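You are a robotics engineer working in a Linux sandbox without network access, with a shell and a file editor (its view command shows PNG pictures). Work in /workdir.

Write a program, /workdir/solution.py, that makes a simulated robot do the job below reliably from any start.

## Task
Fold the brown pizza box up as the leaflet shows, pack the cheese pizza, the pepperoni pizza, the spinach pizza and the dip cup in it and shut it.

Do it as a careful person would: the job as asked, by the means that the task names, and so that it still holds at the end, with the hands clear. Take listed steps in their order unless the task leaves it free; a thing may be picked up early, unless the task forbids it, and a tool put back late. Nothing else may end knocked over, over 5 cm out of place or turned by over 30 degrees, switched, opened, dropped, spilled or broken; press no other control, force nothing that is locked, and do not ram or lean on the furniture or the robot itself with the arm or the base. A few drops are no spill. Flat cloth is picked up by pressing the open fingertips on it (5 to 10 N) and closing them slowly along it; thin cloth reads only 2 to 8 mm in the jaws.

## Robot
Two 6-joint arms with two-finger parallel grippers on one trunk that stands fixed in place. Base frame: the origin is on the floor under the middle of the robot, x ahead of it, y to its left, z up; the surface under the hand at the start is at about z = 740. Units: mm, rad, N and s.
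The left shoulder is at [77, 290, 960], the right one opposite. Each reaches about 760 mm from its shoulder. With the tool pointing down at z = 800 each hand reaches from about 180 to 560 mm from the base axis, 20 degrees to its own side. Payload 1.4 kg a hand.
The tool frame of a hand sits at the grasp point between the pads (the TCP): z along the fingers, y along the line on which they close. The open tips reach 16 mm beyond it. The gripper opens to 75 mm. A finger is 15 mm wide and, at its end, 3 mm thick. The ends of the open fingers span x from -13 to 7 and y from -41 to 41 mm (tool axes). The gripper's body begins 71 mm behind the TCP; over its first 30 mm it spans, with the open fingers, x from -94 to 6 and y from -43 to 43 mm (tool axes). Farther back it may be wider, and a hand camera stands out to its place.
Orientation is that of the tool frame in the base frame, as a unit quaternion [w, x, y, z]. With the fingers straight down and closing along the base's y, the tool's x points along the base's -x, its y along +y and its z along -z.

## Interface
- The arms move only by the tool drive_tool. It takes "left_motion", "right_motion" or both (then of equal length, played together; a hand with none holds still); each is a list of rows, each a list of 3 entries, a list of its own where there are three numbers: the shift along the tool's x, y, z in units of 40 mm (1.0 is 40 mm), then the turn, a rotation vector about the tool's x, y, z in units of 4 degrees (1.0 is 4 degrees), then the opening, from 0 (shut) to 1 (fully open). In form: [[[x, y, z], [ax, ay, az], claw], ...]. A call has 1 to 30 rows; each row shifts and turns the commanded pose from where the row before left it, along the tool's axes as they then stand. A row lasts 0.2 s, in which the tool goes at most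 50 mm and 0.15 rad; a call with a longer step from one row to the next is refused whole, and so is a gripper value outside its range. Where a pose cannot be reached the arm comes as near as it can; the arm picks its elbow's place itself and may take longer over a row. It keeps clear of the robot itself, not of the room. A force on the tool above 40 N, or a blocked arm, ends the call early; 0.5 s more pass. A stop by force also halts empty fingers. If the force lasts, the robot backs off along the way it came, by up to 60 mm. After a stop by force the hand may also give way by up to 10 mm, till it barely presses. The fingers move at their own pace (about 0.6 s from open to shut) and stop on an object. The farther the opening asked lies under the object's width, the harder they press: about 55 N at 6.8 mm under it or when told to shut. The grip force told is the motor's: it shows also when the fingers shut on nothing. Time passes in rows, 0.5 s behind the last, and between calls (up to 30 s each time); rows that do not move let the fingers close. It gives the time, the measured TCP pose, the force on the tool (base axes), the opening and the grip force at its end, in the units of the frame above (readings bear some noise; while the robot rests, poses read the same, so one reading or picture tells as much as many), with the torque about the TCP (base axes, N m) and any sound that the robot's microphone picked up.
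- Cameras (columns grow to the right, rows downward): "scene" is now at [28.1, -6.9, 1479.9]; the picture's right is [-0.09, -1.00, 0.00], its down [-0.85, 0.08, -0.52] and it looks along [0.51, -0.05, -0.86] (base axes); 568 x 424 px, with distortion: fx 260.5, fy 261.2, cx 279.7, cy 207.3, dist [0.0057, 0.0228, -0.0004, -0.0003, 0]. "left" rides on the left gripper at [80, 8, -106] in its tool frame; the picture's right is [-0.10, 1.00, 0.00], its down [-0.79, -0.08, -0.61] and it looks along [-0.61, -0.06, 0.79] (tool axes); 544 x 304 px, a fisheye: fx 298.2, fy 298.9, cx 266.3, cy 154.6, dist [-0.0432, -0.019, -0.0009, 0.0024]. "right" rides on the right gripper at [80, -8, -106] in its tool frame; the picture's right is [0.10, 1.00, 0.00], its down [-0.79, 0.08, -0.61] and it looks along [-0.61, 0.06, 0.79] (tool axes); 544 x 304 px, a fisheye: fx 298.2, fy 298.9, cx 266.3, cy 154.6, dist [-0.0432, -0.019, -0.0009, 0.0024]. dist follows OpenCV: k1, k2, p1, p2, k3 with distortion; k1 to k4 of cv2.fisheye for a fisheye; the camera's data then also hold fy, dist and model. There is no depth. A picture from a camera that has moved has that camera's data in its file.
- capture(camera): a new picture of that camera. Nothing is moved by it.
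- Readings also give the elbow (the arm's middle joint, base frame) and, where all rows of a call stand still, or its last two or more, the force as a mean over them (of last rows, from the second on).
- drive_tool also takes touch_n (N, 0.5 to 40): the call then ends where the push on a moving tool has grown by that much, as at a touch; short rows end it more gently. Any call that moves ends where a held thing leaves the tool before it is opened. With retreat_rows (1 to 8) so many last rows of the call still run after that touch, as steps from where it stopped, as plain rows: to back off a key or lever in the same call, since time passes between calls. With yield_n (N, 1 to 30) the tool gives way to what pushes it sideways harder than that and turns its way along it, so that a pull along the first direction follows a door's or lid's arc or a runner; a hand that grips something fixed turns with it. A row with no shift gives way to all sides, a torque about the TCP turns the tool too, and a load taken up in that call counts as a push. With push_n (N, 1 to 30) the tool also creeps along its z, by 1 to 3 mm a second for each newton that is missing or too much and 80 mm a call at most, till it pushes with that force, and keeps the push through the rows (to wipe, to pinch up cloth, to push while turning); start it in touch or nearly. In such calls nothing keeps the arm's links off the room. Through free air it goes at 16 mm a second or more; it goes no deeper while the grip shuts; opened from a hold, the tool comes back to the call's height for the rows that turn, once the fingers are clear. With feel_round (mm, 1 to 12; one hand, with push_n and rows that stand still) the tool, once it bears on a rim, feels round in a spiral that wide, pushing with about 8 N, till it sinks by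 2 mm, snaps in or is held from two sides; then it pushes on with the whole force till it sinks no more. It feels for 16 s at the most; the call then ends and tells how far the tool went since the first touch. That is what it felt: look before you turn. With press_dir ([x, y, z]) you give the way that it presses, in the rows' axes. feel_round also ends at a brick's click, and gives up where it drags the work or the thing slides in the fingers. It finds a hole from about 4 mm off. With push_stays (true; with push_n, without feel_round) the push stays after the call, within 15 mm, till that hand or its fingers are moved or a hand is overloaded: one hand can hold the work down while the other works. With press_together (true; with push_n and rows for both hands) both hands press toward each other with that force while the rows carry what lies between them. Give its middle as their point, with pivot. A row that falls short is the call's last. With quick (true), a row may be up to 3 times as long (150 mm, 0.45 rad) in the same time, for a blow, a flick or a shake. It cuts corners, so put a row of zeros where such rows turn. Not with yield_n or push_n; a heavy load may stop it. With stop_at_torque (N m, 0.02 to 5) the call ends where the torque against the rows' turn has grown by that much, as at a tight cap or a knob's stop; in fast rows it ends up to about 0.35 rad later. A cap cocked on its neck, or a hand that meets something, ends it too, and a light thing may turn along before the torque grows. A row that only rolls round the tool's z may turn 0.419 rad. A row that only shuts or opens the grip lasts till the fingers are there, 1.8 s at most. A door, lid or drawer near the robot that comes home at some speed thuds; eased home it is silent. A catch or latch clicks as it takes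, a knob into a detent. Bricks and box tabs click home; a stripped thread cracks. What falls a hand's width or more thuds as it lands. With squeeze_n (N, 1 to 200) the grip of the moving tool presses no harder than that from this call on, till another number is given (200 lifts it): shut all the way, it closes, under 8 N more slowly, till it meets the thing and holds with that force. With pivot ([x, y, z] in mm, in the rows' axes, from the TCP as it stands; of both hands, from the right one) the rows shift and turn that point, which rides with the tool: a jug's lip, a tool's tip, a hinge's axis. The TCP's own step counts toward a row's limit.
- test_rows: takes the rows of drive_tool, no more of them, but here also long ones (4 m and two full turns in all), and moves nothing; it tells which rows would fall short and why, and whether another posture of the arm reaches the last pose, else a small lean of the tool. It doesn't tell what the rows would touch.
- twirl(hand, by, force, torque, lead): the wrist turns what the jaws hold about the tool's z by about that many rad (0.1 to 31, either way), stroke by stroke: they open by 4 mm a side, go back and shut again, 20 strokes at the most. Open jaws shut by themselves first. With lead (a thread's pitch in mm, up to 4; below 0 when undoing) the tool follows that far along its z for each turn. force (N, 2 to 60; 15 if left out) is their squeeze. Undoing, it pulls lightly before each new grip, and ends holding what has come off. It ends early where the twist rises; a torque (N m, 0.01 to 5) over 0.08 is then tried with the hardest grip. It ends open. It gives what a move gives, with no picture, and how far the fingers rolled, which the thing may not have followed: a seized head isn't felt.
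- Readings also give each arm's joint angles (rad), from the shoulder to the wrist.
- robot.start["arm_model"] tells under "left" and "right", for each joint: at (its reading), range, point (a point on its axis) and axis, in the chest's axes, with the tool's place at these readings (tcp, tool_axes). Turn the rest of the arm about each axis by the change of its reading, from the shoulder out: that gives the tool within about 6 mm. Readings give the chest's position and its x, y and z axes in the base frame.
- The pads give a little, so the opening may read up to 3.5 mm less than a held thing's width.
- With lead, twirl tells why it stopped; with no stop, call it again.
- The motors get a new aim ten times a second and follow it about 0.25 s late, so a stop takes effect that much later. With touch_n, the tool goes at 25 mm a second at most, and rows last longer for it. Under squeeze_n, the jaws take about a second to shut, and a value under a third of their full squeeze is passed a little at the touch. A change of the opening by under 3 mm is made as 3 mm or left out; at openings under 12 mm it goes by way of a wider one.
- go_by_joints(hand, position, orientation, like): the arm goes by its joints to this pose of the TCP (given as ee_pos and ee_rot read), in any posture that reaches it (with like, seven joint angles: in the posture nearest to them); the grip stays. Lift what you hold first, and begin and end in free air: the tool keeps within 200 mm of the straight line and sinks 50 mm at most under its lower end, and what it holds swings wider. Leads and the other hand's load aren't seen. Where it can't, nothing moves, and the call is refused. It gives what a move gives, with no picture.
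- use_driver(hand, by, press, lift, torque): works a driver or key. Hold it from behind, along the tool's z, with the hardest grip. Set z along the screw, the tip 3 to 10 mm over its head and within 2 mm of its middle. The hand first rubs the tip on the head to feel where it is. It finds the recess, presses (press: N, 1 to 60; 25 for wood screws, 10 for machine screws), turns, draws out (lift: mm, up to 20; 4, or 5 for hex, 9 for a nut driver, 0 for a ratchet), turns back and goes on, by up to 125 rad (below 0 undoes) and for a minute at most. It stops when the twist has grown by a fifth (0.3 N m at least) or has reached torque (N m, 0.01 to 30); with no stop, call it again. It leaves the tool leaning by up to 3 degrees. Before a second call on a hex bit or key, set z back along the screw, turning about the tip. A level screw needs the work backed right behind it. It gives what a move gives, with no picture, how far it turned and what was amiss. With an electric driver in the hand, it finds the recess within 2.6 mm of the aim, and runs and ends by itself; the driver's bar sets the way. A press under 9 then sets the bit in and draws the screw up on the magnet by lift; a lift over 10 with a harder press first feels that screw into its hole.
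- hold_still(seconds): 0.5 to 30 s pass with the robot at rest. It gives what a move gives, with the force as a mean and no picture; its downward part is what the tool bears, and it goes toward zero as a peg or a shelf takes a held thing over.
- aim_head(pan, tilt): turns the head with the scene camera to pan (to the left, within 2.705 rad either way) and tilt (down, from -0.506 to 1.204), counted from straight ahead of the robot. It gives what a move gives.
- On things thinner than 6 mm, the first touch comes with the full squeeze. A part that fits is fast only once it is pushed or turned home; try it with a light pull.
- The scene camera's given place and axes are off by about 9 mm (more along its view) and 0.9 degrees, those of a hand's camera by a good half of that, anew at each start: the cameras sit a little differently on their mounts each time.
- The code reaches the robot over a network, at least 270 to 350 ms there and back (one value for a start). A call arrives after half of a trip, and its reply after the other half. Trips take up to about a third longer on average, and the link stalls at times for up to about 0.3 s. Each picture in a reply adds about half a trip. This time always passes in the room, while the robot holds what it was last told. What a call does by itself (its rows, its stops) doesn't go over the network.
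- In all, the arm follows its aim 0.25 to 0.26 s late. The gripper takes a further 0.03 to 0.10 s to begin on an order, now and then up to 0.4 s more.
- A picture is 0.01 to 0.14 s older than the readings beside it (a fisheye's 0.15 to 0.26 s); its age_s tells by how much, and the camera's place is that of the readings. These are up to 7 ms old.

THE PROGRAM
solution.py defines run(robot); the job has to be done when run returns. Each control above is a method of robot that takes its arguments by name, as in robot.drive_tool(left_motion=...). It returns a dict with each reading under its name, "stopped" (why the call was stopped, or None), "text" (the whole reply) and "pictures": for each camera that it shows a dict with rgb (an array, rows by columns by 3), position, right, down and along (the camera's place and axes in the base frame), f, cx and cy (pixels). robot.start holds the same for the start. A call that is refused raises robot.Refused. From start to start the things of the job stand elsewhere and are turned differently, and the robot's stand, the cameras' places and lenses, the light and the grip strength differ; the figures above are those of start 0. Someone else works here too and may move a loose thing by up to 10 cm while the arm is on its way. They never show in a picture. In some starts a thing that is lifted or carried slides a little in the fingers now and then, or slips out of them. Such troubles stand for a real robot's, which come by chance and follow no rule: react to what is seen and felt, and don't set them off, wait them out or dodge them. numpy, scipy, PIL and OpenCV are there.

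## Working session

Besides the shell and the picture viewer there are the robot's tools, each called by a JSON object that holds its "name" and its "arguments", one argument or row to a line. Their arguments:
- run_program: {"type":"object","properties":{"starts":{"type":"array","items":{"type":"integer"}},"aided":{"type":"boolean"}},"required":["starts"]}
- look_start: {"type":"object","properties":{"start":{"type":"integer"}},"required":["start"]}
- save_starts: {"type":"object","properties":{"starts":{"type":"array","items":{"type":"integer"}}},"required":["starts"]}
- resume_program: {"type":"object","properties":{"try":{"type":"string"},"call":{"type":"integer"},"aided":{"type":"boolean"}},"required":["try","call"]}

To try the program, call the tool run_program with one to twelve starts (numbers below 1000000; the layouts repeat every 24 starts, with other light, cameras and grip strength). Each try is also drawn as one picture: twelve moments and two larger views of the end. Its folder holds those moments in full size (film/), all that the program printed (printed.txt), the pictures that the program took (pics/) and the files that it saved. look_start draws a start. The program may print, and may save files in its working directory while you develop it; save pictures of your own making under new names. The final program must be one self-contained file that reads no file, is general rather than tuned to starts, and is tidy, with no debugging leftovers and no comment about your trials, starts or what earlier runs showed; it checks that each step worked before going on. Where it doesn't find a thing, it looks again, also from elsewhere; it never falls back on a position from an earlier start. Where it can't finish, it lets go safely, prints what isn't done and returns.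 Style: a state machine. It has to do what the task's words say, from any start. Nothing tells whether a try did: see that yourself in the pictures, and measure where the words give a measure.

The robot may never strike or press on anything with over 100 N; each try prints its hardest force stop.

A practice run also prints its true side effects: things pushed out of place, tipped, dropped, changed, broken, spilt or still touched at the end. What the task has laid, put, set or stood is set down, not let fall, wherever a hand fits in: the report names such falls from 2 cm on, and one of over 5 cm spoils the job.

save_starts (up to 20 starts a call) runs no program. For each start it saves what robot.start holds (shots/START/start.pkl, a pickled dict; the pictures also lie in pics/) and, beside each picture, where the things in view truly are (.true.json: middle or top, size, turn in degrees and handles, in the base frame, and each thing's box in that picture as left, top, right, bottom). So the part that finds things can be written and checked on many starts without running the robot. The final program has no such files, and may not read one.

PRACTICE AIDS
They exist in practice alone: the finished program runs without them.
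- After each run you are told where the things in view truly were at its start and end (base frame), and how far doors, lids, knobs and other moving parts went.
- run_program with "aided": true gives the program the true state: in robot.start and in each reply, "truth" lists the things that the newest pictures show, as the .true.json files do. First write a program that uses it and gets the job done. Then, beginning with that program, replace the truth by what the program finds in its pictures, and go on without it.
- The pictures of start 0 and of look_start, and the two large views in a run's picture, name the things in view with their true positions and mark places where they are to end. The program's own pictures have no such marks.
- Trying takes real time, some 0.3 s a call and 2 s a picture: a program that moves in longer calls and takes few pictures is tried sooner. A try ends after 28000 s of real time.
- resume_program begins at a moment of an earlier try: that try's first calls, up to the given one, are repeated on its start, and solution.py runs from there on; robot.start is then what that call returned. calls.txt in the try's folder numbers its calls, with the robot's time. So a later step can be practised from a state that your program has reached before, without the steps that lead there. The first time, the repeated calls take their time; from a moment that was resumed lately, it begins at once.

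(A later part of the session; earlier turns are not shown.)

```bash
cd /workdir && cat src/e_rig.py
```

```text
# ---------------------------------------------------------------- the robot

@dataclass(frozen=True)
class Aim:
    """Where a point of the tool is truly to be, how the tool is to stand, its opening, the force that the point is to exert
    and the most that the jaws may press. A springy force is one that has to suit the card's stiffness.
    At an exact aim, what the arm falls short by is made up for."""
    point: np.ndarray
    R: np.ndarray
    grip: float = 0.
    tip: np.ndarray = field(default_factory=TIPS.copy)
    force: np.ndarray = field(default_factory=V(0, 0, 0).copy)
    squeeze: float = 25.
    springy: bool = False
    exact: bool = False

    def but(self, **changes):
        return replace(self, **changes)

    def shifted(self, by, **changes):
        return replace(self, point=self.point + by, **changes)

    def by_tip(self, tip):
        """The same pose, told by another point of the tool."""
        return replace(self, point=self.point + self.R @ (tip - self.tip), tip=tip)

    def steps_to(self, other, n):
        return [self.towards(other, (k + 1) / n) for k in range(n)]

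    def towards(self, other, share):
        mix = lambda a, b: a + (b - a) * share
        return Aim(mix(self.point, other.point), rotmat(rotvec(other.R @ self.R.T) * share) @ self.R, mix(self.grip, other.grip),
                   mix(self.tip, other.tip), mix(self.force, other.force), other.squeeze, other.springy)


class Hand:
    """One arm with what is known of its errors: joints (6, degrees), place (3) and the camera's turn on its mount (3)."""

    def __init__(self, name, start):
        self.name = name
        self.arm = Arm(1 if name == 'left' else -1)
        self.errors = np.zeros(12)
        self.read(start)
        self.lens, (p, R) = View(start['pictures'][name]), self.arm.pose(self.q)
        self.mount = R.T @ (self.lens.p - p), R.T @ self.lens.R
        self.shift, self.cargo = np.zeros(3), None
        self.sent, self.aim = self.q, self.now(grip=1.)

    def read(self, reply):
        if self.name + '_ee_pos' in reply:
            R = Rotation.from_quat(np.roll(reply[self.name + '_ee_rot'], -1)).as_matrix()
            self.q = self.arm.joints(V(*reply[self.name + '_ee_pos']), R)
            self.force, self.width = V(*reply[self.name + '_force']), reply[self.name + '_width']

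    def revise(self, errors):
        """Takes on new errors; the aim is then where the same command truly leads."""
        q = self.joints(self.aim.point, self.aim.R, self.aim.tip)
        self.errors = errors
        p, R = self.true_pose(q)
        self.aim = self.aim.but(point=p + R @ self.aim.tip, R=R)

    def true_pose(self, q):
        p, R = self.arm.pose(q + np.radians(self.errors[:6]))
        return p + self.errors[6:9], R

    def now(self, tip=TIPS, grip=None):
        """Where the hand truly is."""
        p, R = self.true_pose(self.q)
        return Aim(p + R @ tip, R, self.aim.grip if grip is None else grip, tip)

    def joints(self, point, R, tip):
        """The readings at which the tool truly stands so."""
        return self.arm.joints(point - R @ tip - self.errors[6:9], R) - np.radians(self.errors[:6])

    def command(self, aim):
        """The joints to ask for: beyond the aim by as much as they give way under its force."""
        q = self.joints(aim.point, aim.R, aim.tip)
        return q + aim.force @ self.arm.jacobian(q, aim.point)[:3] / 1000 / STIFFNESS

    def load(self):
        """The force that the steered point exerts, from how far the joints give way."""
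        friction = V(.5, 1.5, 1.2, .14, .12, .07)
        levers = self.arm.jacobian(self.q, self.now(self.aim.tip).point)[:3].T / 1000
        return np.linalg.lstsq(levers / friction[:, None], STIFFNESS * (self.sent - self.q) / friction, rcond=None)[0]

    def balls(self, q, grip, table):
        """The balls of GUARD, where the robot takes them to be, or those of another table, where they truly are."""
        grip = self.cargo.width / 75 if self.cargo else grip
        if table is GUARD:
            return self.arm.balls(q, grip, table)
        centres, radii = self.arm.balls(q + np.radians(self.errors[:6]), grip, table)
        return centres + self.errors[6:9], radii

    def ends(self, q, grip):
        """The balls of the fingertips and of what they hold."""
        p, R = self.true_pose(q)
        return joined(self.balls(q, grip, ENDS), *[self.cargo.balls(p + R @ PADS)] if self.cargo else [])

    def sweep(self, aims):
        """What the robot keeps clear for this hand through these aims."""
        balls = [self.balls(q, aim.grip, GUARD) for aim in aims for q in (self.command(aim), self.joints(aim.point, aim.R, aim.tip))]
        return np.array([centres for centres, _ in balls]), balls[0][1]

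    def lens_at(self, aim):
        """A view, for its geometry alone, as this hand would have it at that aim."""
        self.lens.p, self.lens.R = aim.point + aim.R @ (self.mount[0] - aim.tip), aim.R @ self.mount[1]
        return self.lens

    def place_camera(self, view):
        """Sets a view of this hand where its camera truly is; gives how it depends on the errors."""
        q = self.arm.joints(*self.carrier(view))
        p, R = self.true_pose(q)
        R = R @ rotmat(np.radians(self.errors[9:]))
        view.p, view.R = p + R @ (self.mount[0] + self.shift), R @ self.mount[1]
        return self.dependence(q)

    def dependence(self, q):
        """How the camera's place (mm) and turn (degrees) depend on the errors."""
        p, R = self.true_pose(q)
        lever = R @ self.mount[0]
        by_joints = self.arm.jacobian(q, p + lever) * np.repeat([np.pi / 180, 1], 3)[:, None]
        return np.c_[by_joints, np.eye(6, 3), np.r_[np.radians(np.cross(R.T, lever).T), R]]

    def carrier(self, view):
        """The pose that the tool read when a view was taken."""
        R = view.given[1] @ self.mount[1].T
        return view.given[0] - R @ self.mount[0], R

    def camera_shift(self, view):
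        view.p, view.R = view.given
        return view.camera_shift(*self.carrier(view))


class Rig:
    """Moves the hands and takes pictures. Each picture of the box refines, in one Kalman filter, the errors of both arms (12 each),
    those of the scene camera (6) and the box's place (3)."""

    def __init__(self, robot):
        self.robot = robot
        self.hands = [Hand(name, robot.start) for name in HANDS]
        self.box, self.clicks, self.failures, self.chance = None, 0, 0, np.random.default_rng(0)
        self.table_edge, self.leaflet = 200., np.full(Plan.GRID.shape[1], 600.)
        self.boards, self.feet, self.outcomes = np.zeros((0, 3)), {}, [{}]
        self.forget()

    def forget(self):
        """Starts the filter anew."""
        self.doubt = np.diag(np.r_[np.tile([.7, 1, 1.2, 2.5, 2.5, 2.5, 7, 6, 4, .4, .4, .4], 2), 9, 9, 10, .8, .8, .8, 0, 0, 0] ** 2)
        self.scene_errors = np.zeros(6)
        for hand in self.hands:
            hand.revise(np.zeros(12))

    def other(self, hand):
        return self.hands[1 - self.hands.index(hand)]

    def note(self, reply):
        for hand in self.hands:
            hand.read(reply)
        self.clicks += str(reply.get('heard')).count('click')
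        return reply

    def expect(self, names, *outcomes):
        """Notes how these creases may stand after the next step, if not as now. The last outcome is the most in the way."""
        self.outcomes = [dict(zip(names, angles)) for angles in ([self.box.angles[name] for name in names], *outcomes)]

    def assume(self):
        self.box = self.box and self.box.folded(self.outcomes[-1])

    # Motion

    def play(self, paths, still=0, **options):
        """Plays equally long lists of (joints, opening), one for each hand that moves. The robot stops where card that lay
        between the fingers leaves them; that matters only to a hand that carries."""
        if min(slack(q) for path in paths.values() for q, _ in path) < -21:
            raise Trouble('a pose is out of reach')
        rows, steps = {hand: [] for hand in paths}, []
        for index, step in enumerate(zip(*(path + path[-1:] * still for path in paths.values()))):
            ends = [hand.arm.pose(np.array([hand.sent, q])) for hand, (q, _) in zip(paths, step)]
            n = int(max(max(norm(p[1] - p[0]) / 45, norm(rotvec(R[0].T @ R[1])) / .14) for p, R in ends)) + 1
            steps += [index] * n
            for hand, (q, grip) in zip(paths, step):
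                p, R = hand.arm.pose(np.linspace(hand.sent, q, n + 1))
                rows[hand] += [[(R[k].T @ (p[k + 1] - p[k]) / 40).round(9).tolist(),
                                (np.degrees(rotvec(R[k].T @ R[k + 1])) / 4).round(9).tolist(),
                                float(np.clip(grip, 0, 1))] for k in range(n)]
                hand.sent = q
        for first in range(0, len(steps), 30):
            motions = {hand.name + '_motion': part[first:first + 30] for hand, part in rows.items()}
            reply = self.note(self.robot.drive_tool(**motions, **options))
            if reply['stopped'] or 'short' in reply['text']:
                for hand in paths:
                    hand.sent, hand.aim = hand.q, hand.now(grip=hand.width / 75)
                row = re.search(r'row (\d+).*held thing', reply['stopped'] or '')
                if not row or any(hand.cargo for hand in paths):
                    raise Trouble(f'a move ended early: {reply["stopped"] or re.search(".*short.*", reply["text"])[0]}')
                say('goes on after', reply['stopped'])
                rest = {hand: path[min(steps[first + int(row[1]) - 1], len(path) - 1):] for hand, path in paths.items()}
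                return self.play(rest, still, **options)

    def follow(self, plans, speed=20., still=1, **options):
        """Takes each hand along straight lines through its aims; speed is in mm a row."""
        paths, last = {hand: [] for hand in plans}, {hand: hand.aim.by_tip(aims[0].tip) for hand, aims in plans.items()}
        for step in zip(*plans.values()):
            n = int(max(max(norm(b.point - a.point) / speed, norm(rotvec(a.R.T @ b.R)) / .12, norm(b.force - a.force) / 4)
                        for a, b in zip(last.values(), step)) - 1e-6) + 1
            for hand, goal in zip(plans, step):
                paths[hand] += [(hand.command(aim), aim.grip) for aim in last[hand].steps_to(goal, n)]
                last[hand] = goal
        self.play(paths, still, **options)
        for hand, aim in last.items():
            hand.aim = aim

    def move(self, hand, *aims, **options):
        self.follow({hand: aims}, **options)

    def wait(self, seconds):
        self.note(self.robot.hold_still(seconds=seconds))

    def obstacles(self, *boxes):
        """Balls all over the box, as it stands or in each of these states, the boards and the things to be packed."""
        things = [thing.balls(foot + Z * thing.height / 2) for thing, foot in self.feet.items()]
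        return joined((self.boards + Z * BOARD / 3, BOARD * 2 / 3), *things, *(box.balls for box in boxes or [self.box] if box))

    def before_leaflet(self, points):
        return np.interp(points[..., 1], Plan.GRID[0, :, 1], self.leaflet) - points[..., 0]

    def clearance(self, hand, q, grip, obstacles, least_slack=1):
        """The least gap of the hand, but for its fingertips, to the robot's body, the table, the leaflet and the obstacles."""
        centres, radii = hull = hand.balls(q, grip, HULL)
        height = centres[..., 2] - TABLE
        leaflet = np.maximum(self.before_leaflet(centres) + .2 * height, height - 300)
        gaps = np.minimum(body_gap(hand.arm.balls(q, grip, GUARD[:19])) - 8, (np.minimum(height, leaflet) - radii).min(-1))
        return np.where(slack(q) > least_slack, np.minimum(gaps, gap(hull, obstacles)), -999)

    def rise(self, hand, aim, height, drift):
        """Joints on the way from an aim up to that height of the fingertips, and at last aside by the drift.
        The hand draws in where reach ends, and leans where the wrist's range does."""
        climb = max(height - aim.by_tip(TIPS).point[2], 0)
        inward, way, drawn = unit((hand.arm.base - aim.point) * [1, 1, 0]), [], 0
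        for share in np.linspace(0, 1, int((climb + norm(drift)) / 20) + 2):
            point = aim.point + share * climb * Z + share ** 2 * drift
            while not (q := hand.joints(point + drawn * inward, aim.R, aim.tip))[2] > LOWEST[2] and drawn < 120:
                drawn += 2
            way.append(np.clip(q, LOWEST + .05 * share, HIGHEST - .05 * share))
        return np.array(way)

    def room(self, hand, q, grip, obstacles):
        """The least gap of the hand, with its fingertips and what they hold, to the obstacles and to the other arm."""
        other = self.other(hand)
        return np.min([self.clearance(hand, q, grip, obstacles, -3), gap(hand.ends(q, grip), obstacles) - 2,
                       gap(hand.balls(q, grip, GUARD), other.balls(other.sent, other.aim.grip, GUARD)) - 14], 0)

    def route(self, hand, goal):
        """The joints of a way through free air to the goal, the index at which the opening changes, and its least gap.
        It tries plain ways first, the lowest first, and then any."""
        side, obstacles, chance, best = hand.arm.side, self.obstacles(), np.random.default_rng(0), (None, 0, -np.inf)

        def room_from_end(way, grip):
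            gaps = self.room(hand, way, grip, obstacles)
            return (gaps + 5 + max(3 - gaps[0], 0) * np.maximum(1 - np.arange(len(way)) / 4, 0)).min()

        plain = sorted(itertools.product((50, 70, 90, 115, 160, 220, 270), (0, .15, .3, .5)), key=lambda way: way[0] + 400 * way[1])
        for k in range(len(plain) + 250):
            if k < len(plain):
                heights, swing, drifts = plain[k][:1] * 2, plain[k][1], np.zeros((2, 3))
            else:
                heights, swing, drifts = 40 + 240 * chance.random(2) ** 2, chance.random() / 2, chance.normal(0, 60, (2, 3)) * [1, 1, 0]
            up, down = (self.rise(hand, aim, TABLE + height, drift) for aim, height, drift in zip((hand.aim, goal), heights, drifts))
            ends = [q + np.eye(6)[0] * side * np.clip(.8 - side * q[0], 0, swing) for q in (up[-1], down[-1])]
            across = np.r_[np.linspace(up[-1], ends[0], 5), np.linspace(*ends, 24)[1:-1], np.linspace(ends[1], down[-1], 5)]
            if not np.isfinite(across).all():
                continue
            least = min(self.room(hand, across, goal.grip, obstacles).min(), hand.ends(across, goal.grip)[0][..., 2].min() - TABLE - 30)
            if least > best[2] + 1:
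                least = min(least, room_from_end(up, hand.aim.grip), room_from_end(down, goal.grip))
            if least > best[2] + 1:
                best = np.r_[up, across[1:-1], down[::-1]], len(up), least
            if best[2] > (7 if k < len(plain) else 3):
                break
        return best

    def lowered(self, hand, way):
        """The same way, but no higher than need be, so that a thing that slips out of the fingers does not fall far."""
        p, R = hand.arm.pose(np.concatenate([np.linspace(a, b, 3, endpoint=False) for a, b in zip(way, way[1:])] + [way[-1:]]))
        drops = np.arange(0, 120, 4)
        q = np.nan_to_num(hand.arm.joints(p[:, None] - drops[:, None] * Z, R[:, None]))
        free = (self.room(hand, q, 0, self.obstacles()) > 9) & (hand.ends(q, 0)[0][..., 2].min(-1) > TABLE + 32) & (slack(q) > 2)
        drop = drops[np.maximum(free.cumprod(1).sum(1) - 1, 0)]
        drop[[0, -1]] = 0
        apart = abs(np.arange(len(p))[:, None] - np.arange(len(p)))
        drop = (drop + cdist(p[:, :2], p[:, :2]) * 1.5 + apart * .3 + p[:, 2:] - p[:, 2]).min(1)
        return hand.arm.joints(p - np.maximum(drop, 0)[:, None] * Z, R)

    def travel(self, hand, goal, **options):
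        """Goes up, across and down to the goal, gently at both ends, and slowly and low with a thing in the fingers."""
        way, turn, least = self.route(hand, goal)
        if least < -3:
            raise Trouble(f'no free way for the {hand.name} hand')
        way, pace = (self.lowered(hand, way), .45) if hand.cargo else (way, 1)
        p, R = hand.arm.pose(way)
        lengths = np.maximum(norm(np.diff(p, axis=0)) / 40, norm(rotvec(R[1:] @ R[:-1].transpose(0, 2, 1))) / .13) / pace
        marks = np.r_[0, np.cumsum(lengths + 1e-6)]
        n = int(marks[-1]) + 4
        steps = np.minimum(np.minimum(np.arange(1, n + 1) / 2, np.arange(n, 0, -1) / 4), 1)
        path = [(V(*(np.interp(at, marks, joint) for joint in way.T)), hand.aim.grip if at < marks[turn - 1] - 1e-3 else goal.grip)
                for at in np.cumsum(steps) / steps.sum() * marks[-1]]
        self.play({hand: path}, still=2, **options)
        hand.aim = goal

    def park(self, hand, afresh=False):
        """Takes a hand out to its side; afresh also makes the robot's command and this one agree again."""
        goal = Aim(V(300, 550 * hand.arm.side, 940), frame(-Z, -X), 1.)
        if norm(hand.aim.point - goal.point) > 25:
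            self.travel(hand, goal)
        if afresh:
            hand.sent = hand.command(goal)
            p, R = hand.arm.pose(hand.sent)
            orientation = np.roll(Rotation.from_matrix(R).as_quat(), 1)
            self.note(self.robot.go_by_joints(hand=hand.name, position=p.tolist(), orientation=orientation.tolist()))

    def withdraw(self):
        """Ends whatever the hands were doing: they let go, draw back along their fingers and park."""
        self.assume()
        for hand in sorted(self.hands, key=lambda hand: (hand.aim.force[2] < -8, -hand.now().point[2])):
            free = hand.now(grip=max(hand.aim.grip, min(hand.width / 75 + .2, 1)))
            ways = [free.shifted(way * 35) for way in (-free.R[:, 2], Z, 0 * Z)]
            hand.cargo = None
            for _ in range(3):
                try:
                    self.move(hand, free, free, next((aim for aim in ways if slack(hand.command(aim)) > -5), free), speed=8)
                    self.park(hand, afresh=True)
                    break
                except (Trouble, self.robot.Refused):
                    free = hand.now()
                    ways = [free.shifted(Z * up) for up in (70, 30, 0)]

    # Pictures

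    def view(self, hand=None):
        """A new picture from a hand, or from the scene camera, with how its place depends on the filter's state."""
        name = hand.name if hand else 'scene'
        view = View(self.note(self.robot.capture(camera=name))['pictures'][name])
        view.depends = np.zeros((6, len(self.doubt)))
        if hand:
            first = 12 * self.hands.index(hand)
            view.given = view.p, view.R
            view.depends[:, first:first + 12] = hand.place_camera(view)
        else:
            view.p, view.R = view.p + self.scene_errors[:3], rotmat(np.radians(self.scene_errors[3:])) @ view.R
            view.depends[:, 24:30] = np.eye(6)
        view.noise = np.diag(np.repeat([1.2, .3] if hand else [3, .3], 3) ** 2)
        return view

    def unsettle(self, mm, degrees):
        """Notes that the box may have moved by about so much."""
        self.doubt[30:, 30:] += np.diag(V(mm, mm, degrees) ** 2)

    def fit(self, view, skip=(), least=.6, earlier=()):
        """Refines the state by a view of the box, but for the panels to skip, and keeps earlier views true to it.
        Tells whether the box is there as thought."""
        H = view.depends.copy()
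        H[:3, 30:] = -np.c_[X, Y, np.radians(np.cross(Z, view.p - self.box.centre))]
        H[5, 32] = -1
        expected, box, place = H @ self.doubt @ H.T + view.noise, self.box, (view.p, view.R)
        far = 2.5 * view.f[0] * (np.sqrt(expected[0, 0] + expected[1, 1]) / (view.p[2] - TABLE) + np.radians(np.sqrt(expected[5, 5])) / 2)
        share, move, left = view.register(box, expected, skip, [r for r in (48, 32, 20, 12, 7, 4, 3) if r <= max(far, 7)])
        view.share = share
        if share < least:
            view.p, view.R = place
            return False
        self.correct(H, expected, move, left)
        for each in (view, *earlier):
            each.anchor(box, self.box)
        return True

    def felt(self, hand, height):
        """Refines the state by a touch of the steered point at a known height."""
        point, H, first = hand.now(hand.aim.tip).point, np.zeros((1, len(self.doubt))), 12 * self.hands.index(hand)
        H[0, first:first + 9] = *np.radians(hand.arm.jacobian(hand.q, point)[2]), *Z
        if abs(height - point[2]) < 6:
            self.correct(H, H @ self.doubt @ H.T + 1, V(height - point[2]), 0)

    def correct(self, H, expected, found, left):
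        gain = self.doubt @ H.T @ np.linalg.inv(expected)
        change = gain @ found
        self.doubt = self.doubt - gain @ (expected - left) @ gain.T
        for hand, part in zip(self.hands, (change[:12], change[12:24])):
            hand.revise(hand.errors + part)
        self.scene_errors = self.scene_errors + change[24:30]
        self.box = self.box.moved(*(self.box.centre[:2] + change[30:32]), self.box.yaw + change[32])
```

```bash
cd /workdir && sed -n 226,276p src/f_hands.py; cat src/f_pack.py
```

```text
class Hands(Rig):
    """Looks, presses and folds."""
    AXES, TILTS = leanings((0, 15, 30, 42, 54))

    def stances(self, hand, points, costs, obstacles, avoid=None, limit=50., grip=0.):
        """The cost and the aim of the best way for the fingertips to stand on one of the points, clear of the obstacles
        and of the other arm's balls to avoid. Open fingers both stand."""
        level = abs(self.AXES[:, 2, 1]) * grip < .01
        R, tilts = self.AXES[level], self.TILTS[level]
        q = hand.joints(points[:, None], R, TIPS).reshape(-1, 6)
        cost = (costs[:, None] + (tilts / 30) ** 2 + 1.5 * (tilts > 40)).ravel() + np.maximum(22 - slack(q), 0) / 8
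        order = np.argsort(cost)[:(slack(q) > 6).sum()]
        best = limit, None
        for part in np.array_split(order, len(order) // 200 + 1):
            if not len(part) or cost[part[0]] > best[0]:
                break
            gaps = self.clearance(hand, q[part], grip, obstacles) + 2
            if avoid is not None:
                gaps = np.minimum(gaps, gap(hand.balls(q[part], grip, GUARD), avoid) - 14)
            total = cost[part] + np.where(gaps > 2, np.maximum(20 - gaps, 0) / 8, np.inf)
            point, axes = divmod(part[total.argmin()], len(R))
            best = min(best, (total.min(), Aim(points[point], R[axes], grip)), key=lambda pair: pair[0])
        return best

    def land(self, hand, aim, depth=15.):
        """Comes down on the surface that lies about at the aim. Tells whether it is there."""
        self.move(hand, aim.shifted(5 * Z), speed=10)
        free = hand.force[2]
        for down in np.arange(1, depth, 1.7):
            self.move(hand, aim.shifted(-down * Z), speed=3)
            if hand.force[2] > np.clip(free + 3, 4.5, 6):
                self.felt(hand, aim.point[2] - .5)
                return True
        return False

    def press(self, hand, aim, force):
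        """Presses the shut fingertips on the card."""
        self.travel(hand, aim.shifted(16 * Z))
        if not self.land(hand, aim):
            raise Trouble('nothing is felt under the fingertips')
        self.move(hand, hand.aim.but(point=V(*hand.aim.point[:2], hand.now().point[2]), force=-Z * force), still=2)
        self.bear_down(hand, force)

    def bear_down(self, hand, force):
        """Goes a little deeper till the hand presses down with about that force."""
        for _ in range(3):
            short = force - (hand.force[2] - hand.load()[2]) / 2
            if short > 2.5:
                self.move(hand, hand.aim.shifted(-Z * min(short / 2, 4)), speed=1.5, still=2)

    def expect_box(self):


class Packer(Hands):
    """Also carries the things into the box and shuts it."""
    HOLD = 9.                                           # how high over its foot a thing is held
    AFAR, NEAR = V(24, 0, -68), V(0, 0, -30)            # from where it is looked at before, in tool axes

    def things_in(self, view):
        """The foot of each thing that a view shows on the table, on a board or in the box, but not in another one's place there."""
        feet = {}
        for thing, tops in sightings(view).items():
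            for top in tops[::-1]:
                taken = any(other is not thing and self.box.holds(foot) and norm((top - foot)[:2]) < 38
                            for other, foot in self.feet.items())
                if top[0] > self.table_edge - 60 and self.before_leaflet(top) > -10 and not taken:
                    ground = TABLE + (CARD if self.box.holds(top) else BOARD)
                    feet[thing] = view.on_level(top, ground + thing.level) - thing.level * Z
        return feet

    def seek(self, thing):
        """Looks for a thing with the hands' cameras: where it was last seen, in the box and all over the table."""
        spots = [(hand, V(x, y * hand.arm.side, TABLE))
                 for x, y in ((420, 90), (480, 330), (380, 470), (620, 420), (500, 620), (580, 200)) for hand in self.hands]
        last = self.feet.get(thing, self.box.centre)
        for hand, spot in [(self.hands[int(last[1] < 0)], last), *spots]:
            self.park(self.other(hand))
            aims = sorted(self.viewpoints(hand, [spot], (330,))[0], key=lambda aim: (aim.R @ hand.mount[1])[2, 2])
            aim = next((aim for aim in aims[:12] if self.route(hand, aim)[2] > 5), None)
            feet = self.things_in(self.look_from(hand, aim)) if aim else {}
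            if thing in feet:
                return feet[thing]
        raise Trouble(f'the {thing.name} is not found')

    def side_grips(self, hand, middles, tilt, grip, obstacles):
        """The cost and the aim of the best way to hold something at one of these middles by its sides, with the tool tilted so."""
        turns = np.arange(-105, 106, 15)
        headings = np.degrees(np.arctan2(*(middles - hand.arm.base).T[1::-1]))[:, None] + turns
        R = rot(Z, headings) @ rot(Y, -tilt) @ frame(-Z, -X)
        q, gaps = hand.joints(middles[:, None], R, PADS), []
        for shift in (0, 35 * Z, 70 * Z, 8 * Z + R @ self.AFAR):
            above = hand.joints(middles[:, None] + shift, R, PADS)
            gaps.append(self.clearance(hand, np.nan_to_num(above), grip, obstacles))
        gaps = np.min(gaps, 0)
        costs = np.maximum(16 - gaps, 0) / 3 + np.maximum(15 - slack(q), 0) / 6 + (turns / 70) ** 2
        costs = np.where((gaps > 1) & (slack(q) > 2), costs, np.inf)
        return [(row.min(), Aim(middle, axes[row.argmin()], grip, PADS)) for row, middle, axes in zip(costs, middles, R)]

    def plan_transfer(self, thing, foot, tilts=(0, 12, 22, 30, 36, 42, 47, 51, 54)):
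        """The best hand with its aims for taking a thing up and for setting it down in a free corner of the box."""
        obstacles, best = self.obstacles(), (np.inf,)
        spots = [self.box.at(x, y, CARD) for x in (-41, 41) for y in (-37, 41)]
        spots = np.array([spot for spot in spots if all(norm(spot - other) > 58 for other in self.feet.values())]).reshape(-1, 3)
        for hand, tilt in itertools.product(self.hands, tilts):
            (cost, pick), = self.side_grips(hand, foot[None] + self.HOLD * Z, tilt, 1., obstacles)
            if cost < np.inf:
                for more, place in self.side_grips(hand, spots + (self.HOLD + 2) * Z, tilt, (thing.width + 9) / 75, obstacles):
                    more += 3 * ((place.point - self.box.centre)[1] * hand.arm.side < 0)
                    best = min(best, (cost + more + (tilt / 25) ** 2, hand, pick, place, tilt), key=lambda option: option[0])
        if best[0] == np.inf:
            raise NoRoom(f'the {thing.name} cannot be taken into the box')
        say('transfer', thing.name, round(best[0], 1), best[1].name, best[4], (best[3].point - self.box.centre) @ self.box.axes, best[2].R[:, 0].round(2), best[3].R[:, 0].round(2))
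        return best[1:4]

    def approach(self, thing, foot):
        """Brings a hand right before the thing, with a look from afar and one from there. Gives the plan for it."""
        for _ in range(4):
            hand, pick, place = self.plan_transfer(thing, foot)
            self.park(self.other(hand))
            view = self.look_from(hand, pick.shifted(pick.R @ self.AFAR + 8 * Z))
            expected = foot + thing.level * Z
            seen = (locate(view, thing, top) for top in (*sightings(view, expected[2] - TABLE, 2)[thing][:3], expected))
            before, foot = foot, next((spot for spot in seen if spot is not None), None)
            if foot is None:
                raise Trouble(f'the {thing.name} is not found')
            say('seen', thing.name, foot, 'moved', norm(before - foot), truly(thing))
            pick = pick.but(point=foot + self.HOLD * Z)
            near = pick.shifted(pick.R @ self.NEAR + 8 * Z)
            if norm(foot - before) < 30 and min(slack(hand.command(aim)) for aim in (pick, near)) > 0:
                shift = drift(view, self.look_from(hand, near), foot + thing.level * Z)
                if shift is not None:
                    foot = foot + shift
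                    if min(slack(hand.command(aim.shifted(shift))) for aim in (pick, near)) > -1:
                        return hand, pick.shifted(shift), place
        raise Trouble(f'the {thing.name} does not stay in place')

    def take(self, hand, thing, pick):
        """Shuts the fingers gently on the thing."""
        self.move(hand, pick.shifted(-25 * pick.R[:, 2] + 4 * Z), speed=10)
        self.settle(hand, pick)
        peek(hand, 'width')
        for _ in range(4):
            width = hand.width
            self.move(hand, hand.aim.but(grip=0.), still=3, squeeze_n=3.2)
            if width - hand.width < 1 or abs(hand.width - thing.width + 1) < 2:
                break
        say('width', hand.width)
        peek(hand, 'width')
        if not -14 < hand.width - thing.width < 3:
            raise Trouble(f'the fingers have missed the {thing.name}')
        self.move(hand, hand.aim, still=2, squeeze_n=5)
        say('width', hand.width)
        hand.cargo = thing

    def settle(self, hand, aim):
        """Goes to an aim, and makes up for what the arm falls short by."""
        self.move(hand, aim.shifted(4 * Z), speed=7, still=2)
        lag = aim.point + 4 * Z - hand.now(aim.tip).point
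        self.move(hand, aim.shifted(np.clip(lag, -5, 5) * [.6, .6, 1]), speed=3, still=2)

    def set_down(self, hand, place):
        """Lowers the thing till it all but stands, lets it go and rises."""
        self.settle(hand, place.but(grip=0.))
        hand.cargo = None
        self.move(hand, hand.aim.but(grip=place.grip), still=4)
        self.move(hand, hand.aim.shifted(55 * Z), speed=10, squeeze_n=25)

    def transfer(self, thing, foot):
        self.feet.pop(thing, None)
        hand, pick, place = self.approach(thing, foot)
        self.take(hand, thing, pick)
        try:
            self.move(hand, hand.aim.shifted(20 * Z), speed=6)
            self.travel(hand, place.shifted(25 * Z, grip=0.))
            self.expect_box()
        except Trouble:
            if hand.width > thing.width - 20:
                self.travel(hand, pick.shifted(25 * Z, grip=0.))
                self.set_down(hand, pick)
            raise
        if hand.width < thing.width - 20:
            raise Trouble(f'the {thing.name} has slipped out of the fingers')
        self.set_down(hand, place)
        self.feet[thing] = place.point - (self.HOLD + 2) * Z

    def slide(self, hand, aim, by):
        """Presses on a board at the aim and slides it so far. Gives the arguments that undo this."""
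        self.press(hand, aim, 8)
        self.move(hand, hand.aim.shifted(by, force=4 * unit(by) - 8 * Z), speed=6, still=2)
        self.move(hand, hand.aim.but(point=hand.now().point, force=-8 * Z))
        self.let_up(hand)
        return hand, aim.shifted(by), -by

    def pull(self, hand, foot, spots, by):
        """Draws a board so far, by one of these spots in line with the thing at that place."""
        costs = norm(spots - foot - 100 * unit(by)) / 10 + np.where(cdist(spots, list(self.feet.values())).min(1) < 45, np.inf, 0)
        _, aim = self.stances(hand, spots, costs, self.obstacles(), limit=15)
        if aim is None:
            raise Trouble('no place to press on the board')
        return self.slide(hand, aim, by)

    def shut(self):
        """One hand lowers the lid. The other keeps the box from sliding, then pushes the flap in and guides it down.
        Its fingers rub sideways on the flap meanwhile, so that it does not stick to them."""
        pusher, guide = self.hands[::self.box.lid_side]
        lid = Lid(self.box)
        way = [*np.linspace((max(lid.slope, 55), np.clip(lid.rest, 40, 60)), (113, 90), 10), *((slope, 90) for slope in range(116, 162, 3))]
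        style = min(itertools.product((1, -1), (0, -12, 12)),
                    key=lambda style: self.strain(pusher, [lid.lower(*style, *mark) for mark in way[::4]]) + self.variety())
        aims, stop = [lid.lower(*style, *mark) for mark in way], lid.guide(197, 36, 0, 20)

        def together(guided, held):
            self.follow({guide: guided, pusher: [held.but(force=held.force - aim.force) for aim in guided]}, speed=4, still=2, squeeze_n=25)

        self.travel(guide, lid.guide(220, 36, 0, 20))
        self.travel(pusher, aims[0].shifted(130 * lid.out))
        self.expect_box()
        self.unsettle(5, 1.5)
        self.follow({pusher: [aims[0].shifted(15 * lid.out)], guide: [stop]})
        for part in (aims[:10], aims[10:]):
            self.follow({pusher: part, guide: [stop.but(force=-aim.force * [1, 1, 0]) for aim in part]}, speed=8, still=2, squeeze_n=25)
            peek(guide, 'upright', 0)
        for _ in range(5):
            say('slope', V(*lid.felt_by(pusher)))
            if pusher.force[2] > 20:
                raise Trouble('the lid does not go down')
            if (short := 161 - lid.felt_by(pusher)[1]) > 1.5:
                self.move(pusher, pusher.aim.shifted(-.8 * short * Z), speed=3, still=2)
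        held, slid = pusher.aim, lid.felt_by(pusher)[0]
        self.move(guide, lid.guide(212 - slid, 36, 0, 20), lid.guide(220 - slid, 64), speed=6, still=2)
        peek(guide, 'beside', 0); say('slope', V(*lid.felt_by(pusher)))
        together([lid.guide(204 - slid, 64), lid.guide(193 - slid, 61, 2), lid.guide(179 - slid, 56, 4)], held)
        for _ in range(2):
            lag = (lid.guide(179 - lid.felt_by(pusher)[0], 56).point - guide.now(stop.tip).point) @ lid.out
            together([guide.aim.shifted(np.clip(lag, -4, 6) * lid.out)], held)
        peek(guide, 'tuck', 0); say('slope', V(*lid.felt_by(pusher)))
        ramp = guide.aim
        for _ in range(10):
            if (slope := lid.felt_by(pusher)[1]) < 173:
                held = lid.lower(*style, min(slope + 17, 183))
                together([ramp.but(grip=.3)] * 3 + [ramp] * 3, held)
                peek(guide, 'rub', 0); say('slope', V(*lid.felt_by(pusher)))
        together([ramp.shifted(4 * Z, force=0 * Z), ramp.shifted(4 * Z - 30 * lid.out, force=0 * Z)], held)
        peek(guide, 'free', 0); say('slope', V(*lid.felt_by(pusher)))
        self.wait(10)
        back = [lid.lower(*style, *mark).but(force=0 * Z) for mark in ((170, 90), *way[::-4])]
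        self.move(pusher, *back, back[-1].shifted(60 * lid.out + 30 * Z), speed=8)
        self.let_up(guide)
        self.assume()
```

```bash
cd /workdir && cat dev/hook.py dev/b.sh dev/x.sh dev/ed.py dev/dry.py dev/clean.sh; ls runs | tail -8; ls start0/pics
```

```text
# ---- development only
import pickle, base64, sys, traceback
np.set_printoptions(precision=1, suppress=True, linewidth=200)
TRUE = {}
def true_name(n, side):
    n = n[16:].replace('lid wing', 'wing').replace('lid flap', 'flap')
    for a, b in (('left ', 'near '), ('right ', 'far '))  if side > 0 else (('left ', 'far '), ('right ', 'near ')):
        if n.startswith(a): return b + n[len(a):]
    return n
class Spy:
    def __init__(s, robot, n): s.r = robot; s.start = robot.start; s.n = n; s.Refused = robot.Refused; s.last = robot.start; s.take(robot.start); s.log = open('detail.txt', 'a')
    def take(s, r):
        for t in r.get('truth', []): TRUE[t['name']] = dict(t, call=s.n)
    def __getattr__(s, name):
        def call(**kw):
            r = getattr(s.r, name)(**kw); s.n += 1; s.take(r); s.last = r; s.clock = r.get('clock', getattr(s, '_c', 0)); s._c = s.clock
            for l in r.get('text', '').split('\n'):
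                if 'leant' in l or l.startswith('heard'): print(f'#{s.n}', l)
            return r
        if name.startswith('_'): raise AttributeError(name)
        return call
def true_angles(job, fresh=True):
    return {true_name(n, job.rig.box.lid_side): t['now'] for n, t in TRUE.items() if 'now' in t and (not fresh or t['call'] == job.rig.robot.n)}
def true_pose(job):
    t = TRUE['brown pizza box']; return V(*t['centre'][:2], t['yaw'] if job.rig.box.lid_side > 0 else t['yaw'] % 360 - 180)
JOB = None
def log(*a): print(f'#{JOB.rig.robot.n}', *a, file=JOB.rig.robot.log, flush=True)
def say(*a):
    log(*a)
    if a[0] not in QUIET: print(*a)
QUIET = ('stroke', 'over', 'press', 'beside', 'tuck', 'down', 'rub', 'free', 'seen', 'goes on after', 'whereabouts', 'place', 'team', 'disc', 'disc green', 'slope', 'width', 'transfer', 'moved px', 'drift', 'upright', '')
def tell(hand, tag=''):
    b = JOB.rig.box; now = hand.now(hand.aim.tip)
    say(tag, hand.name[0], 'tip', (now.point - b.centre) @ b.axes, 'off', (now.point - hand.aim.point) @ b.axes, 'load', hand.load() @ b.axes, 'F', hand.force, 'w', hand.width)
def show(tag=''):
    if not TRUE: return
    new = {k: round(v) for k, v in true_angles(JOB).items() if abs(v - SHOWN.get(k, 0)) > 1.5}; SHOWN.update(new)
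    say(tag, 'TRUE', true_pose(JOB), TRUE['brown pizza box']['tilt'], new)
SHOWN = {}
def peek(hand, tag, level=1):
    if TRUE and PEEK > level: JOB.rig.view(hand); show(tag)
def truly(thing): return V(*TRUE[thing.name]['centre']) - Z * thing.height / 2 if thing.name in TRUE else ''
def vdump(v): return dict(p=v.p, R=v.R, rgb=v.rgb, f=v.f, c=v.c, dist=v.dist, fisheye=v.fisheye, share=v.share)
def measured(job, free, views):
    rig = job.rig; since = rig.robot.n - 9; got = dict(rig.box.angles); guesses = [rig.box]
    if not TRUE: say('got', *(round(got[n]) for n in free))
    truth = lambda: {true_name(n, rig.box.lid_side): t['now'] for n, t in TRUE.items() if 'now' in t and t['call'] >= since}
    T = truth()
    if TRUE: say('got', *(f'{round(got[n])}/{round(T.get(n, -99))}' for n in free)); show('')
    pickle.dump(dict(views=[vdump(v) for v in views], free=free, creases=job.fold.creases, outcomes=rig.outcomes, true=T, stale=true_angles(job, False), got=got, edge=rig.table_edge, leaflet=rig.leaflet,
                     box=(*rig.box.centre[:2], rig.box.yaw, rig.box.lid_side, got), seen=(*guesses[0].centre[:2], guesses[0].yaw, guesses[0].lid_side, guesses[0].angles)), open(f'insp{rig.robot.n:04d}.pkl', 'wb'))
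    if CHEAT: rig.box = rig.box.folded({n: a for n, a in T.items() if n in free})
_view = Rig.view
def view_hook(self, hand=None):
    v = _view(self, hand)
    if JOB.rig.box is not None:
        pickle.dump(dict(p=v.p, R=v.R, depends=v.depends, noise=v.noise, doubt=self.doubt, box=dict(centre=self.box.centre, yaw=self.box.yaw, lid_side=self.box.lid_side, angles=self.box.angles), true=true_angles(JOB, False) if TRUE else None, fresh=true_angles(JOB) if TRUE else None,
                         pose=true_pose(JOB) if TRUE else None, rgb=v.rgb, f=v.f, c=v.c, dist=v.dist, fisheye=v.fisheye), open(f'view{self.robot.n:04d}.pkl', 'wb'))
    return v
Rig.view = view_hook
_fit = Rig.fit
def fit_hook(self, view, *a, **k):
    ok = _fit(self, view, *a, **k); b = self.box
    log('fit', 'hand' if view.fisheye else 'scene', f'{view.share:.2f}', V(*b.centre[:2], b.yaw), 'err', V(*b.centre[:2], b.yaw) - true_pose(JOB) if 'brown pizza box' in TRUE else '')
    return ok
Rig.fit = fit_hook
_follow = Rig.follow
def follow_hook(self, plans, *a, **k):
    try: _follow(self, plans, *a, **k)
    finally:
        who = sys._getframe(1); who = who.f_back if who.f_code.co_name in ('move', 'work') else who
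        for hand in plans:
            b = self.box; now = hand.now(hand.aim.tip)
            print(f'#{self.robot.n}', who.f_code.co_name, hand.name[0], 'aim', (hand.aim.point - b.centre) @ b.axes, 'off', (now.point - hand.aim.point) @ b.axes, 'f', hand.aim.force @ b.axes, 'load', hand.load() @ b.axes, 'F', hand.force @ b.axes, 'w', hand.width, self.robot.last.get('heard', ''), *[l for l in self.robot.last['text'].split('\n') if 'leant' in l], file=self.robot.log, flush=True)
Rig.follow = follow_hook
def thing_named(n): return next(t for t in THINGS if t.name == n)
class Pk(pickle.Pickler):
    def reducer_override(s, o):
        if isinstance(o, View): return object.__new__, (View,), dict(f=o.f, c=o.c, dist=o.dist, fisheye=o.fisheye, rgb=o.rgb[..., :0].copy(), hidden=o.hidden.astype(np.uint8))
        return (thing_named, (o.name,)) if isinstance(o, Thing) else NotImplemented
    def persistent_id(s, o): return ('cls', 'thing_named') if o is thing_named else 'robot' if isinstance(o, Spy) else ('cls', o.__name__) if isinstance(o, type) and globals().get(o.__name__) is o and o.__name__ != 'Rotation' else None
def run(robot):
    global JOB
    import io
    if RESUMES and robot.start['clock'] > 1:
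        RESUME = RESUMES[min(RESUMES, key=lambda t: abs(t - robot.start['clock']))]; FIRST = RESUME[2]
        class Un(pickle.Unpickler):
            def persistent_load(s, k): return spy if k == 'robot' else globals()[k[1]]
        spy = Spy(robot, RESUME[0]); JOB, state, old = Un(io.BytesIO(__import__('zlib').decompress(base64.b64decode(RESUME[1])))).load(); TRUE.update({k: v for k, v in old.items() if k not in TRUE}); state = FIRST or state; JOB.__dict__.setdefault('pulls', []); [JOB.rig.__dict__.setdefault(*kv) for kv in dict(failures=0, chance=np.random.default_rng(0)).items()]
    else:
        spy = Spy(robot, 0); JOB = Job(spy); state = 'survey'
    count = 0
    while state and state != LAST and (count := count + 1) <= MOST:
        try: state = JOB.step(state)
        except Exception: traceback.print_exc(limit=-3, file=sys.stdout); return
        if state not in ('inspect', 'choose'): Pk(open(f'ck{spy.n:04d}.pkl', 'wb')).dump((JOB, state, TRUE)); log(f'== {state if state != "make_fold" else JOB.fold.plan[5:]} t={spy.clock:.0f}'); print(f'[{spy.n} {state if state != "make_fold" else JOB.fold.plan[5:]}]', end=' ')
#!/bin/bash
# b.sh [stop-before-state] [run-dir:call[:first-state] ...]
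cd /workdir; cat src/[a-z]_*.py dev/hook.py ${EXP:+dev/$EXP.py} > solution.py
python3 - "$@" >> solution.py <<'P'
import sys,base64,glob,os,zlib,re
print('MOST =',os.environ.get('MOST',999)); print('PEEK =',os.environ.get('PEEK',0)); print('CHEAT =',os.environ.get('CHEAT',0)); print('EXTRA =',os.environ.get('EXTRA',0))
a=sys.argv[1:] or ['']
print(f'LAST = {a[0]!r}; RESUMES = {{}}')
for r in a[1:]:
    run,n,first=(r.split(':')+[''])[:3]
    t=float(re.search(rf'^{n} ([\d.]+) s',open(f'/workdir/runs/{run}/calls.txt').read(),re.M)[1])
    print(f'RESUMES[{t}] = ({int(n)}, {base64.b64encode(zlib.compress(open(f"/workdir/runs/{run}/ck{int(n):04d}.pkl","rb").read()))!r}, {first!r})')
P
python3 -c "compile(open('/workdir/solution.py').read(),'s','exec')"
#!/bin/bash
# x.sh run from to : working lines, no holder
awk -F'[# ]' -v a=$2 -v b=$3 '$2>=a && $2<=b' /workdir/runs/$1/detail.txt | grep -v "fit \|whereab\|withdraw\|let_up\|look_from\|press \|bear_down\|{}" | grep -v "bend .*f \[[^]]*-\(27\|20\|18\|16\|15\)\. *\] load" | awk '/ land /{l=$0; next} {if(l){print l; l=""} print}' | sed "s/TRUE \[[^]]*\] [0-9]* //; s/\[ */[/g; s/  */ /g; s/\. / /g; s/\.\]/]/g; s/ \]/]/g; s/ bend / /; s/ aim / /; s/-0 /0 /g; s/'//g; s/ {.*chee.*//; s/ w [0-9.]* *$//" | cut -c1-${W:-150}
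def sub(f,a,b,n=1):
    s=open(f).read(); assert a in s,(f,a); open(f,'w').write(s.replace(a,b,n))
def cut(f,a,b,new):
    s=open(f).read(); i=s.index(a); j=s.index(b,i) if b else len(s); open(f,'w').write(s[:i]+new+s[j:])
P='/workdir/src/f_pack.py'
A,B,C,D,W,E,F,G=(f'/workdir/src/{n}.py' for n in 'a_geometry b_arm c_box d_vision d_wares e_rig f_hands g_job'.split())
# kinematic dry run of the whole job on a layout: dry.py start...
exec(open('/workdir/dev/off.py').read())
import sys, traceback, copy
cv2.setNumThreads(1)
if os.environ.get('UP'): exec(open('/workdir/src/g_job.py').read().replace("        elif loose:","        elif loose and box.folds(LID) > 35:"))
class Fake:
    Refused=KeyError
    def __init__(s,n): s.n=0; s.t=0; s.start=start(n); s.guard=99
    def bind(s,job): s.job=job; s.pose={h.name:h.arm.pose(h.sent) for h in job.rig.hands}; s.grip={h.name:h.aim.grip for h in job.rig.hands}
    def reply(s):
        r={'stopped':None,'text':'','clock':s.t}
        for h in s.job.rig.hands:
            p,R=s.pose[h.name]; r[h.name+'_ee_pos']=p; r[h.name+'_ee_rot']=np.roll(Rotation.from_matrix(R).as_quat(),1); r[h.name+'_width']=max(75*s.grip[h.name],s.job.thing.width-1 if s.job.thing else 2.5)
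            low=min((p+R@V(2,y*s.grip[h.name],16))[2] for y in (-37.5,37.5)); r[h.name+'_force']=[0,0,8 if low<742 else 0]
        return r
    def drive_tool(s,**k):
        s.n+=1; n=max(len(v) for a,v in k.items() if a.endswith('_motion')); s.t+=.2*n+.85
        for i in range(n):
            for h in HANDS:
                if h+'_motion' in k:
                    d,w,g=k[h+'_motion'][i]; p,R=s.pose[h]; assert norm(V(*d))*40<=50 and norm(np.radians(V(*w)*4))<=.15,(d,w)
                    s.pose[h]=(p+R@V(*d)*40,R@rotmat(np.radians(V(*w)*4))); s.grip[h]=g
            s.guard=min(s.guard,gap(*[h.balls(h.arm.joints(*s.pose[h.name]),s.grip[h.name],GUARD) for h in s.job.rig.hands]))
        return s.reply()
    def hold_still(s,seconds): s.n+=1; s.t+=seconds; return s.reply()
    def go_by_joints(s,**k): s.n+=1; return s.reply()
LOUD=os.environ.get('LOUD')
def say(*a):
    global COST
    if a[0] in('team','transfer'): COST=a[1] if a[0]=='team' else f'({a[2]},{a[4]})'
    if LOUD: print('    ',*a)
def peek(*a): pass
truly=measured=peek
Rig.view=lambda s,h=None: None
Hand.now=(lambda old: lambda s,tip=TIPS,grip=None: s.aim.by_tip(tip).but(force=0*Z) if hasattr(s,'aim') else old(s,tip,grip))(Hand.now)
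Rig.felt=Hands.expect_box=lambda *a: None
Hand.load=lambda s: s.aim.force
Hands.bear_down=lambda *a: None
Lid.felt_by=lambda s,h: (0,176)
def dry(n,first=None):
    global sightings,locate,drift,Plan,COST
    T=truth(n); fake=Fake(n); job=Job(fake); fake.bind(job); rig=job.rig; job.calibrated=True
    v=View(fake.start['pictures']['scene']); rig.box=truebox(T['brown pizza box'])
    feet={t:V(*T[t.name]['centre'][:2],752) for t in THINGS if t.name in T}
    class P(Plan0):
        def __init__(s,view):
            s.view=v; s.green=np.ones(s.GRID.shape[:2],bool)
            for a,b in ((0,2),(1,3)):
                p,q=(V(*T[THINGS[k].name]['centre'][:2]) for k in (a,b)); u=unit(q-p); d=s.GRID[...,:2]-(p+q)/2
                s.green&=(abs(d@u)>100)|(abs(d@u[::-1].__mul__([1,-1]))>42)
            s.bare=s.green
        table_edge=lambda s: edge
        leaflet=lambda s,b: leaf
    edge=Plan0(v).table_edge(); leaf=np.where(abs(Plan0.GRID[0,:,1]+20)<260,np.maximum(Plan0(v).leaflet(rig.box),605),1000); Plan=P
    Packer.things_in=lambda s,view: dict(feet)
    sightings=lambda view,level,k=0: {t:[f] for t,f in feet.items()}
    locate=lambda view,thing,top: top; drift=lambda *a: 0*Z
    def inspect(self):
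        for h in rig.hands: rig.park(h)
        rig.box=rig.box.folded(rig.outcomes[1 if len(rig.outcomes[0])==3 and 'lid' in rig.outcomes[0] else -1]); feet.update({t:f for t,f in rig.feet.items() if rig.box.holds(f)}); self.note_table(v)
        vs=[]
        for _ in range(2*bool(rig.outcomes[-1])*(not os.environ.get('NOLOOK'))):
            h,a=rig.vantage(self.fold.creases,vs)
            rig.look_from(h,a); rig.park(h); vs.append(copy.copy(h.lens_at(a)))
        if rig.box.folds(FRONT)>LOCKED: rig.clicks=2; rig.box=rig.box.folded({e+m:90 for e in('near ','far ') for m in('side','front ear')})
        rig.outcomes=[{}]; return 'choose'
    Job.inspect=inspect
    def low(s,hand,way):
        w=LOWERED(s,hand,way); out.append(f'h{hand.arm.pose(w)[0][:,2].max()-760:.0f}'); return w
    Rig.lowered=low
    for h in rig.hands: rig.park(h)
    state='inspect'; out=[]; t0=time.time()
    while state:
        COST=''; fake.guard=99
        if first and state not in ('inspect','choose','shift'):
            if first in (state,job.fold.plan[5:] if state=='make_fold' else ''): first=None
            else:
                keep=Hands.team,Hands.bend,Hands.vantage,Hands.look_from,Packer.transfer; Hands.team=lambda *a,**k:(); Hands.bend=Hands.look_from=lambda *a,**k:None; Hands.vantage=lambda *a:(rig.hands[0],rig.hands[0].aim)
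                Packer.transfer=lambda s,t,f: s.feet.update({t:s.box.at(0,0,3)})
                getattr(job,state)(); state=job.inspect(); Hands.team,Hands.bend,Hands.vantage,Hands.look_from,Packer.transfer=keep; continue
        try: new=getattr(job,state)()
        except Trouble as e:
            out.append(f'!!{state}: {e}'); 
            if LOUD: traceback.print_exc(limit=-3)
            if state in('inspect','shift') or len(out)>40: break
            for h in rig.hands: h.cargo=None
            rig.withdraw(); new='inspect'; out.append('')
            if state=='pack': job.note_packed(rig.box.at(0,0)); job.packed={t:(s if norm(s[:2])>1 else V(0,500,0)) for t,s in job.packed.items()}
        if state not in('inspect','choose','finish'): out.append(f'{job.fold.plan[5:] if state=="make_fold" else state}{COST}'+(str(rig.box.centre[:2]) if state=='shift' else ''))
        if fake.guard<9: out.append(f'GUARD{fake.guard:.0f}')
        state=new
    print(n,edge,' '.join(out),f't={fake.t:.0f} cpu={time.time()-t0:.0f}',flush=True)
Plan0=Plan; LOWERED=Rig.lowered
if __name__=='__main__':
    for n in sys.argv[1:]: dry(int(n),os.environ.get('FIRST'))
#!/bin/bash
cd /workdir; cat src/[a-z]_*.py | grep -vE '^\s*(say\(|peek\(|measured\(|view\.share =|if self\.box: say\()' > solution.py
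python3 - <<'Q'
import ast,builtins,re,collections
s=open('/workdir/solution.py').read(); t=ast.parse(s)
stored=set(); loaded=collections.Counter(); attrs=collections.Counter(); defs=[]; sattrs=set()
for n in ast.walk(t):
    if isinstance(n,ast.Name): (stored.add(n.id) if isinstance(n.ctx,ast.Store) else loaded.update([n.id]))
    elif isinstance(n,ast.Attribute): attrs.update([n.attr]) if isinstance(n.ctx,ast.Load) else sattrs.add(n.attr)
    elif isinstance(n,(ast.FunctionDef,ast.ClassDef)): stored.add(n.name); defs.append(n)
    elif isinstance(n,ast.arg): stored.add(n.arg)
    elif isinstance(n,ast.alias): stored.add(n.asname or n.name)
    elif isinstance(n,ast.ExceptHandler) and n.name: stored.add(n.name)
print('undefined',[k for k in loaded if k not in stored and not hasattr(builtins,k)])
print('unused',[k for k in stored if not loaded[k] and not attrs[k] and f"'{k}'" not in s and k!='_'], [a for a in sattrs if not attrs[a]])
for d in defs:
    if isinstance(d,ast.FunctionDef):
        st={n.id for n in ast.walk(d) if isinstance(n,ast.Name) and isinstance(n.ctx,ast.Store)}|{a.arg for a in d.args.args}
        ld={n.id for n in ast.walk(d) if isinstance(n,ast.Name) and isinstance(n.ctx,ast.Load)}
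        if st-ld-{'_','self'}: print(d.name,st-ld-{'_','self'})
L=s.split('\n'); print(len(L),'lines; >140:',sum(len(l)>140 for l in L),' >150:',sum(len(l)>150 for l in L),'max',max(map(len,L)))
Q
093_start2410
093_start2413
093_start2415
093_start2416
093_start2417
093_start2418
093_start2419
093_start2421
000_left.json
000_left.png
000_right.json
000_right.png
000_scene.json
000_scene.png
```

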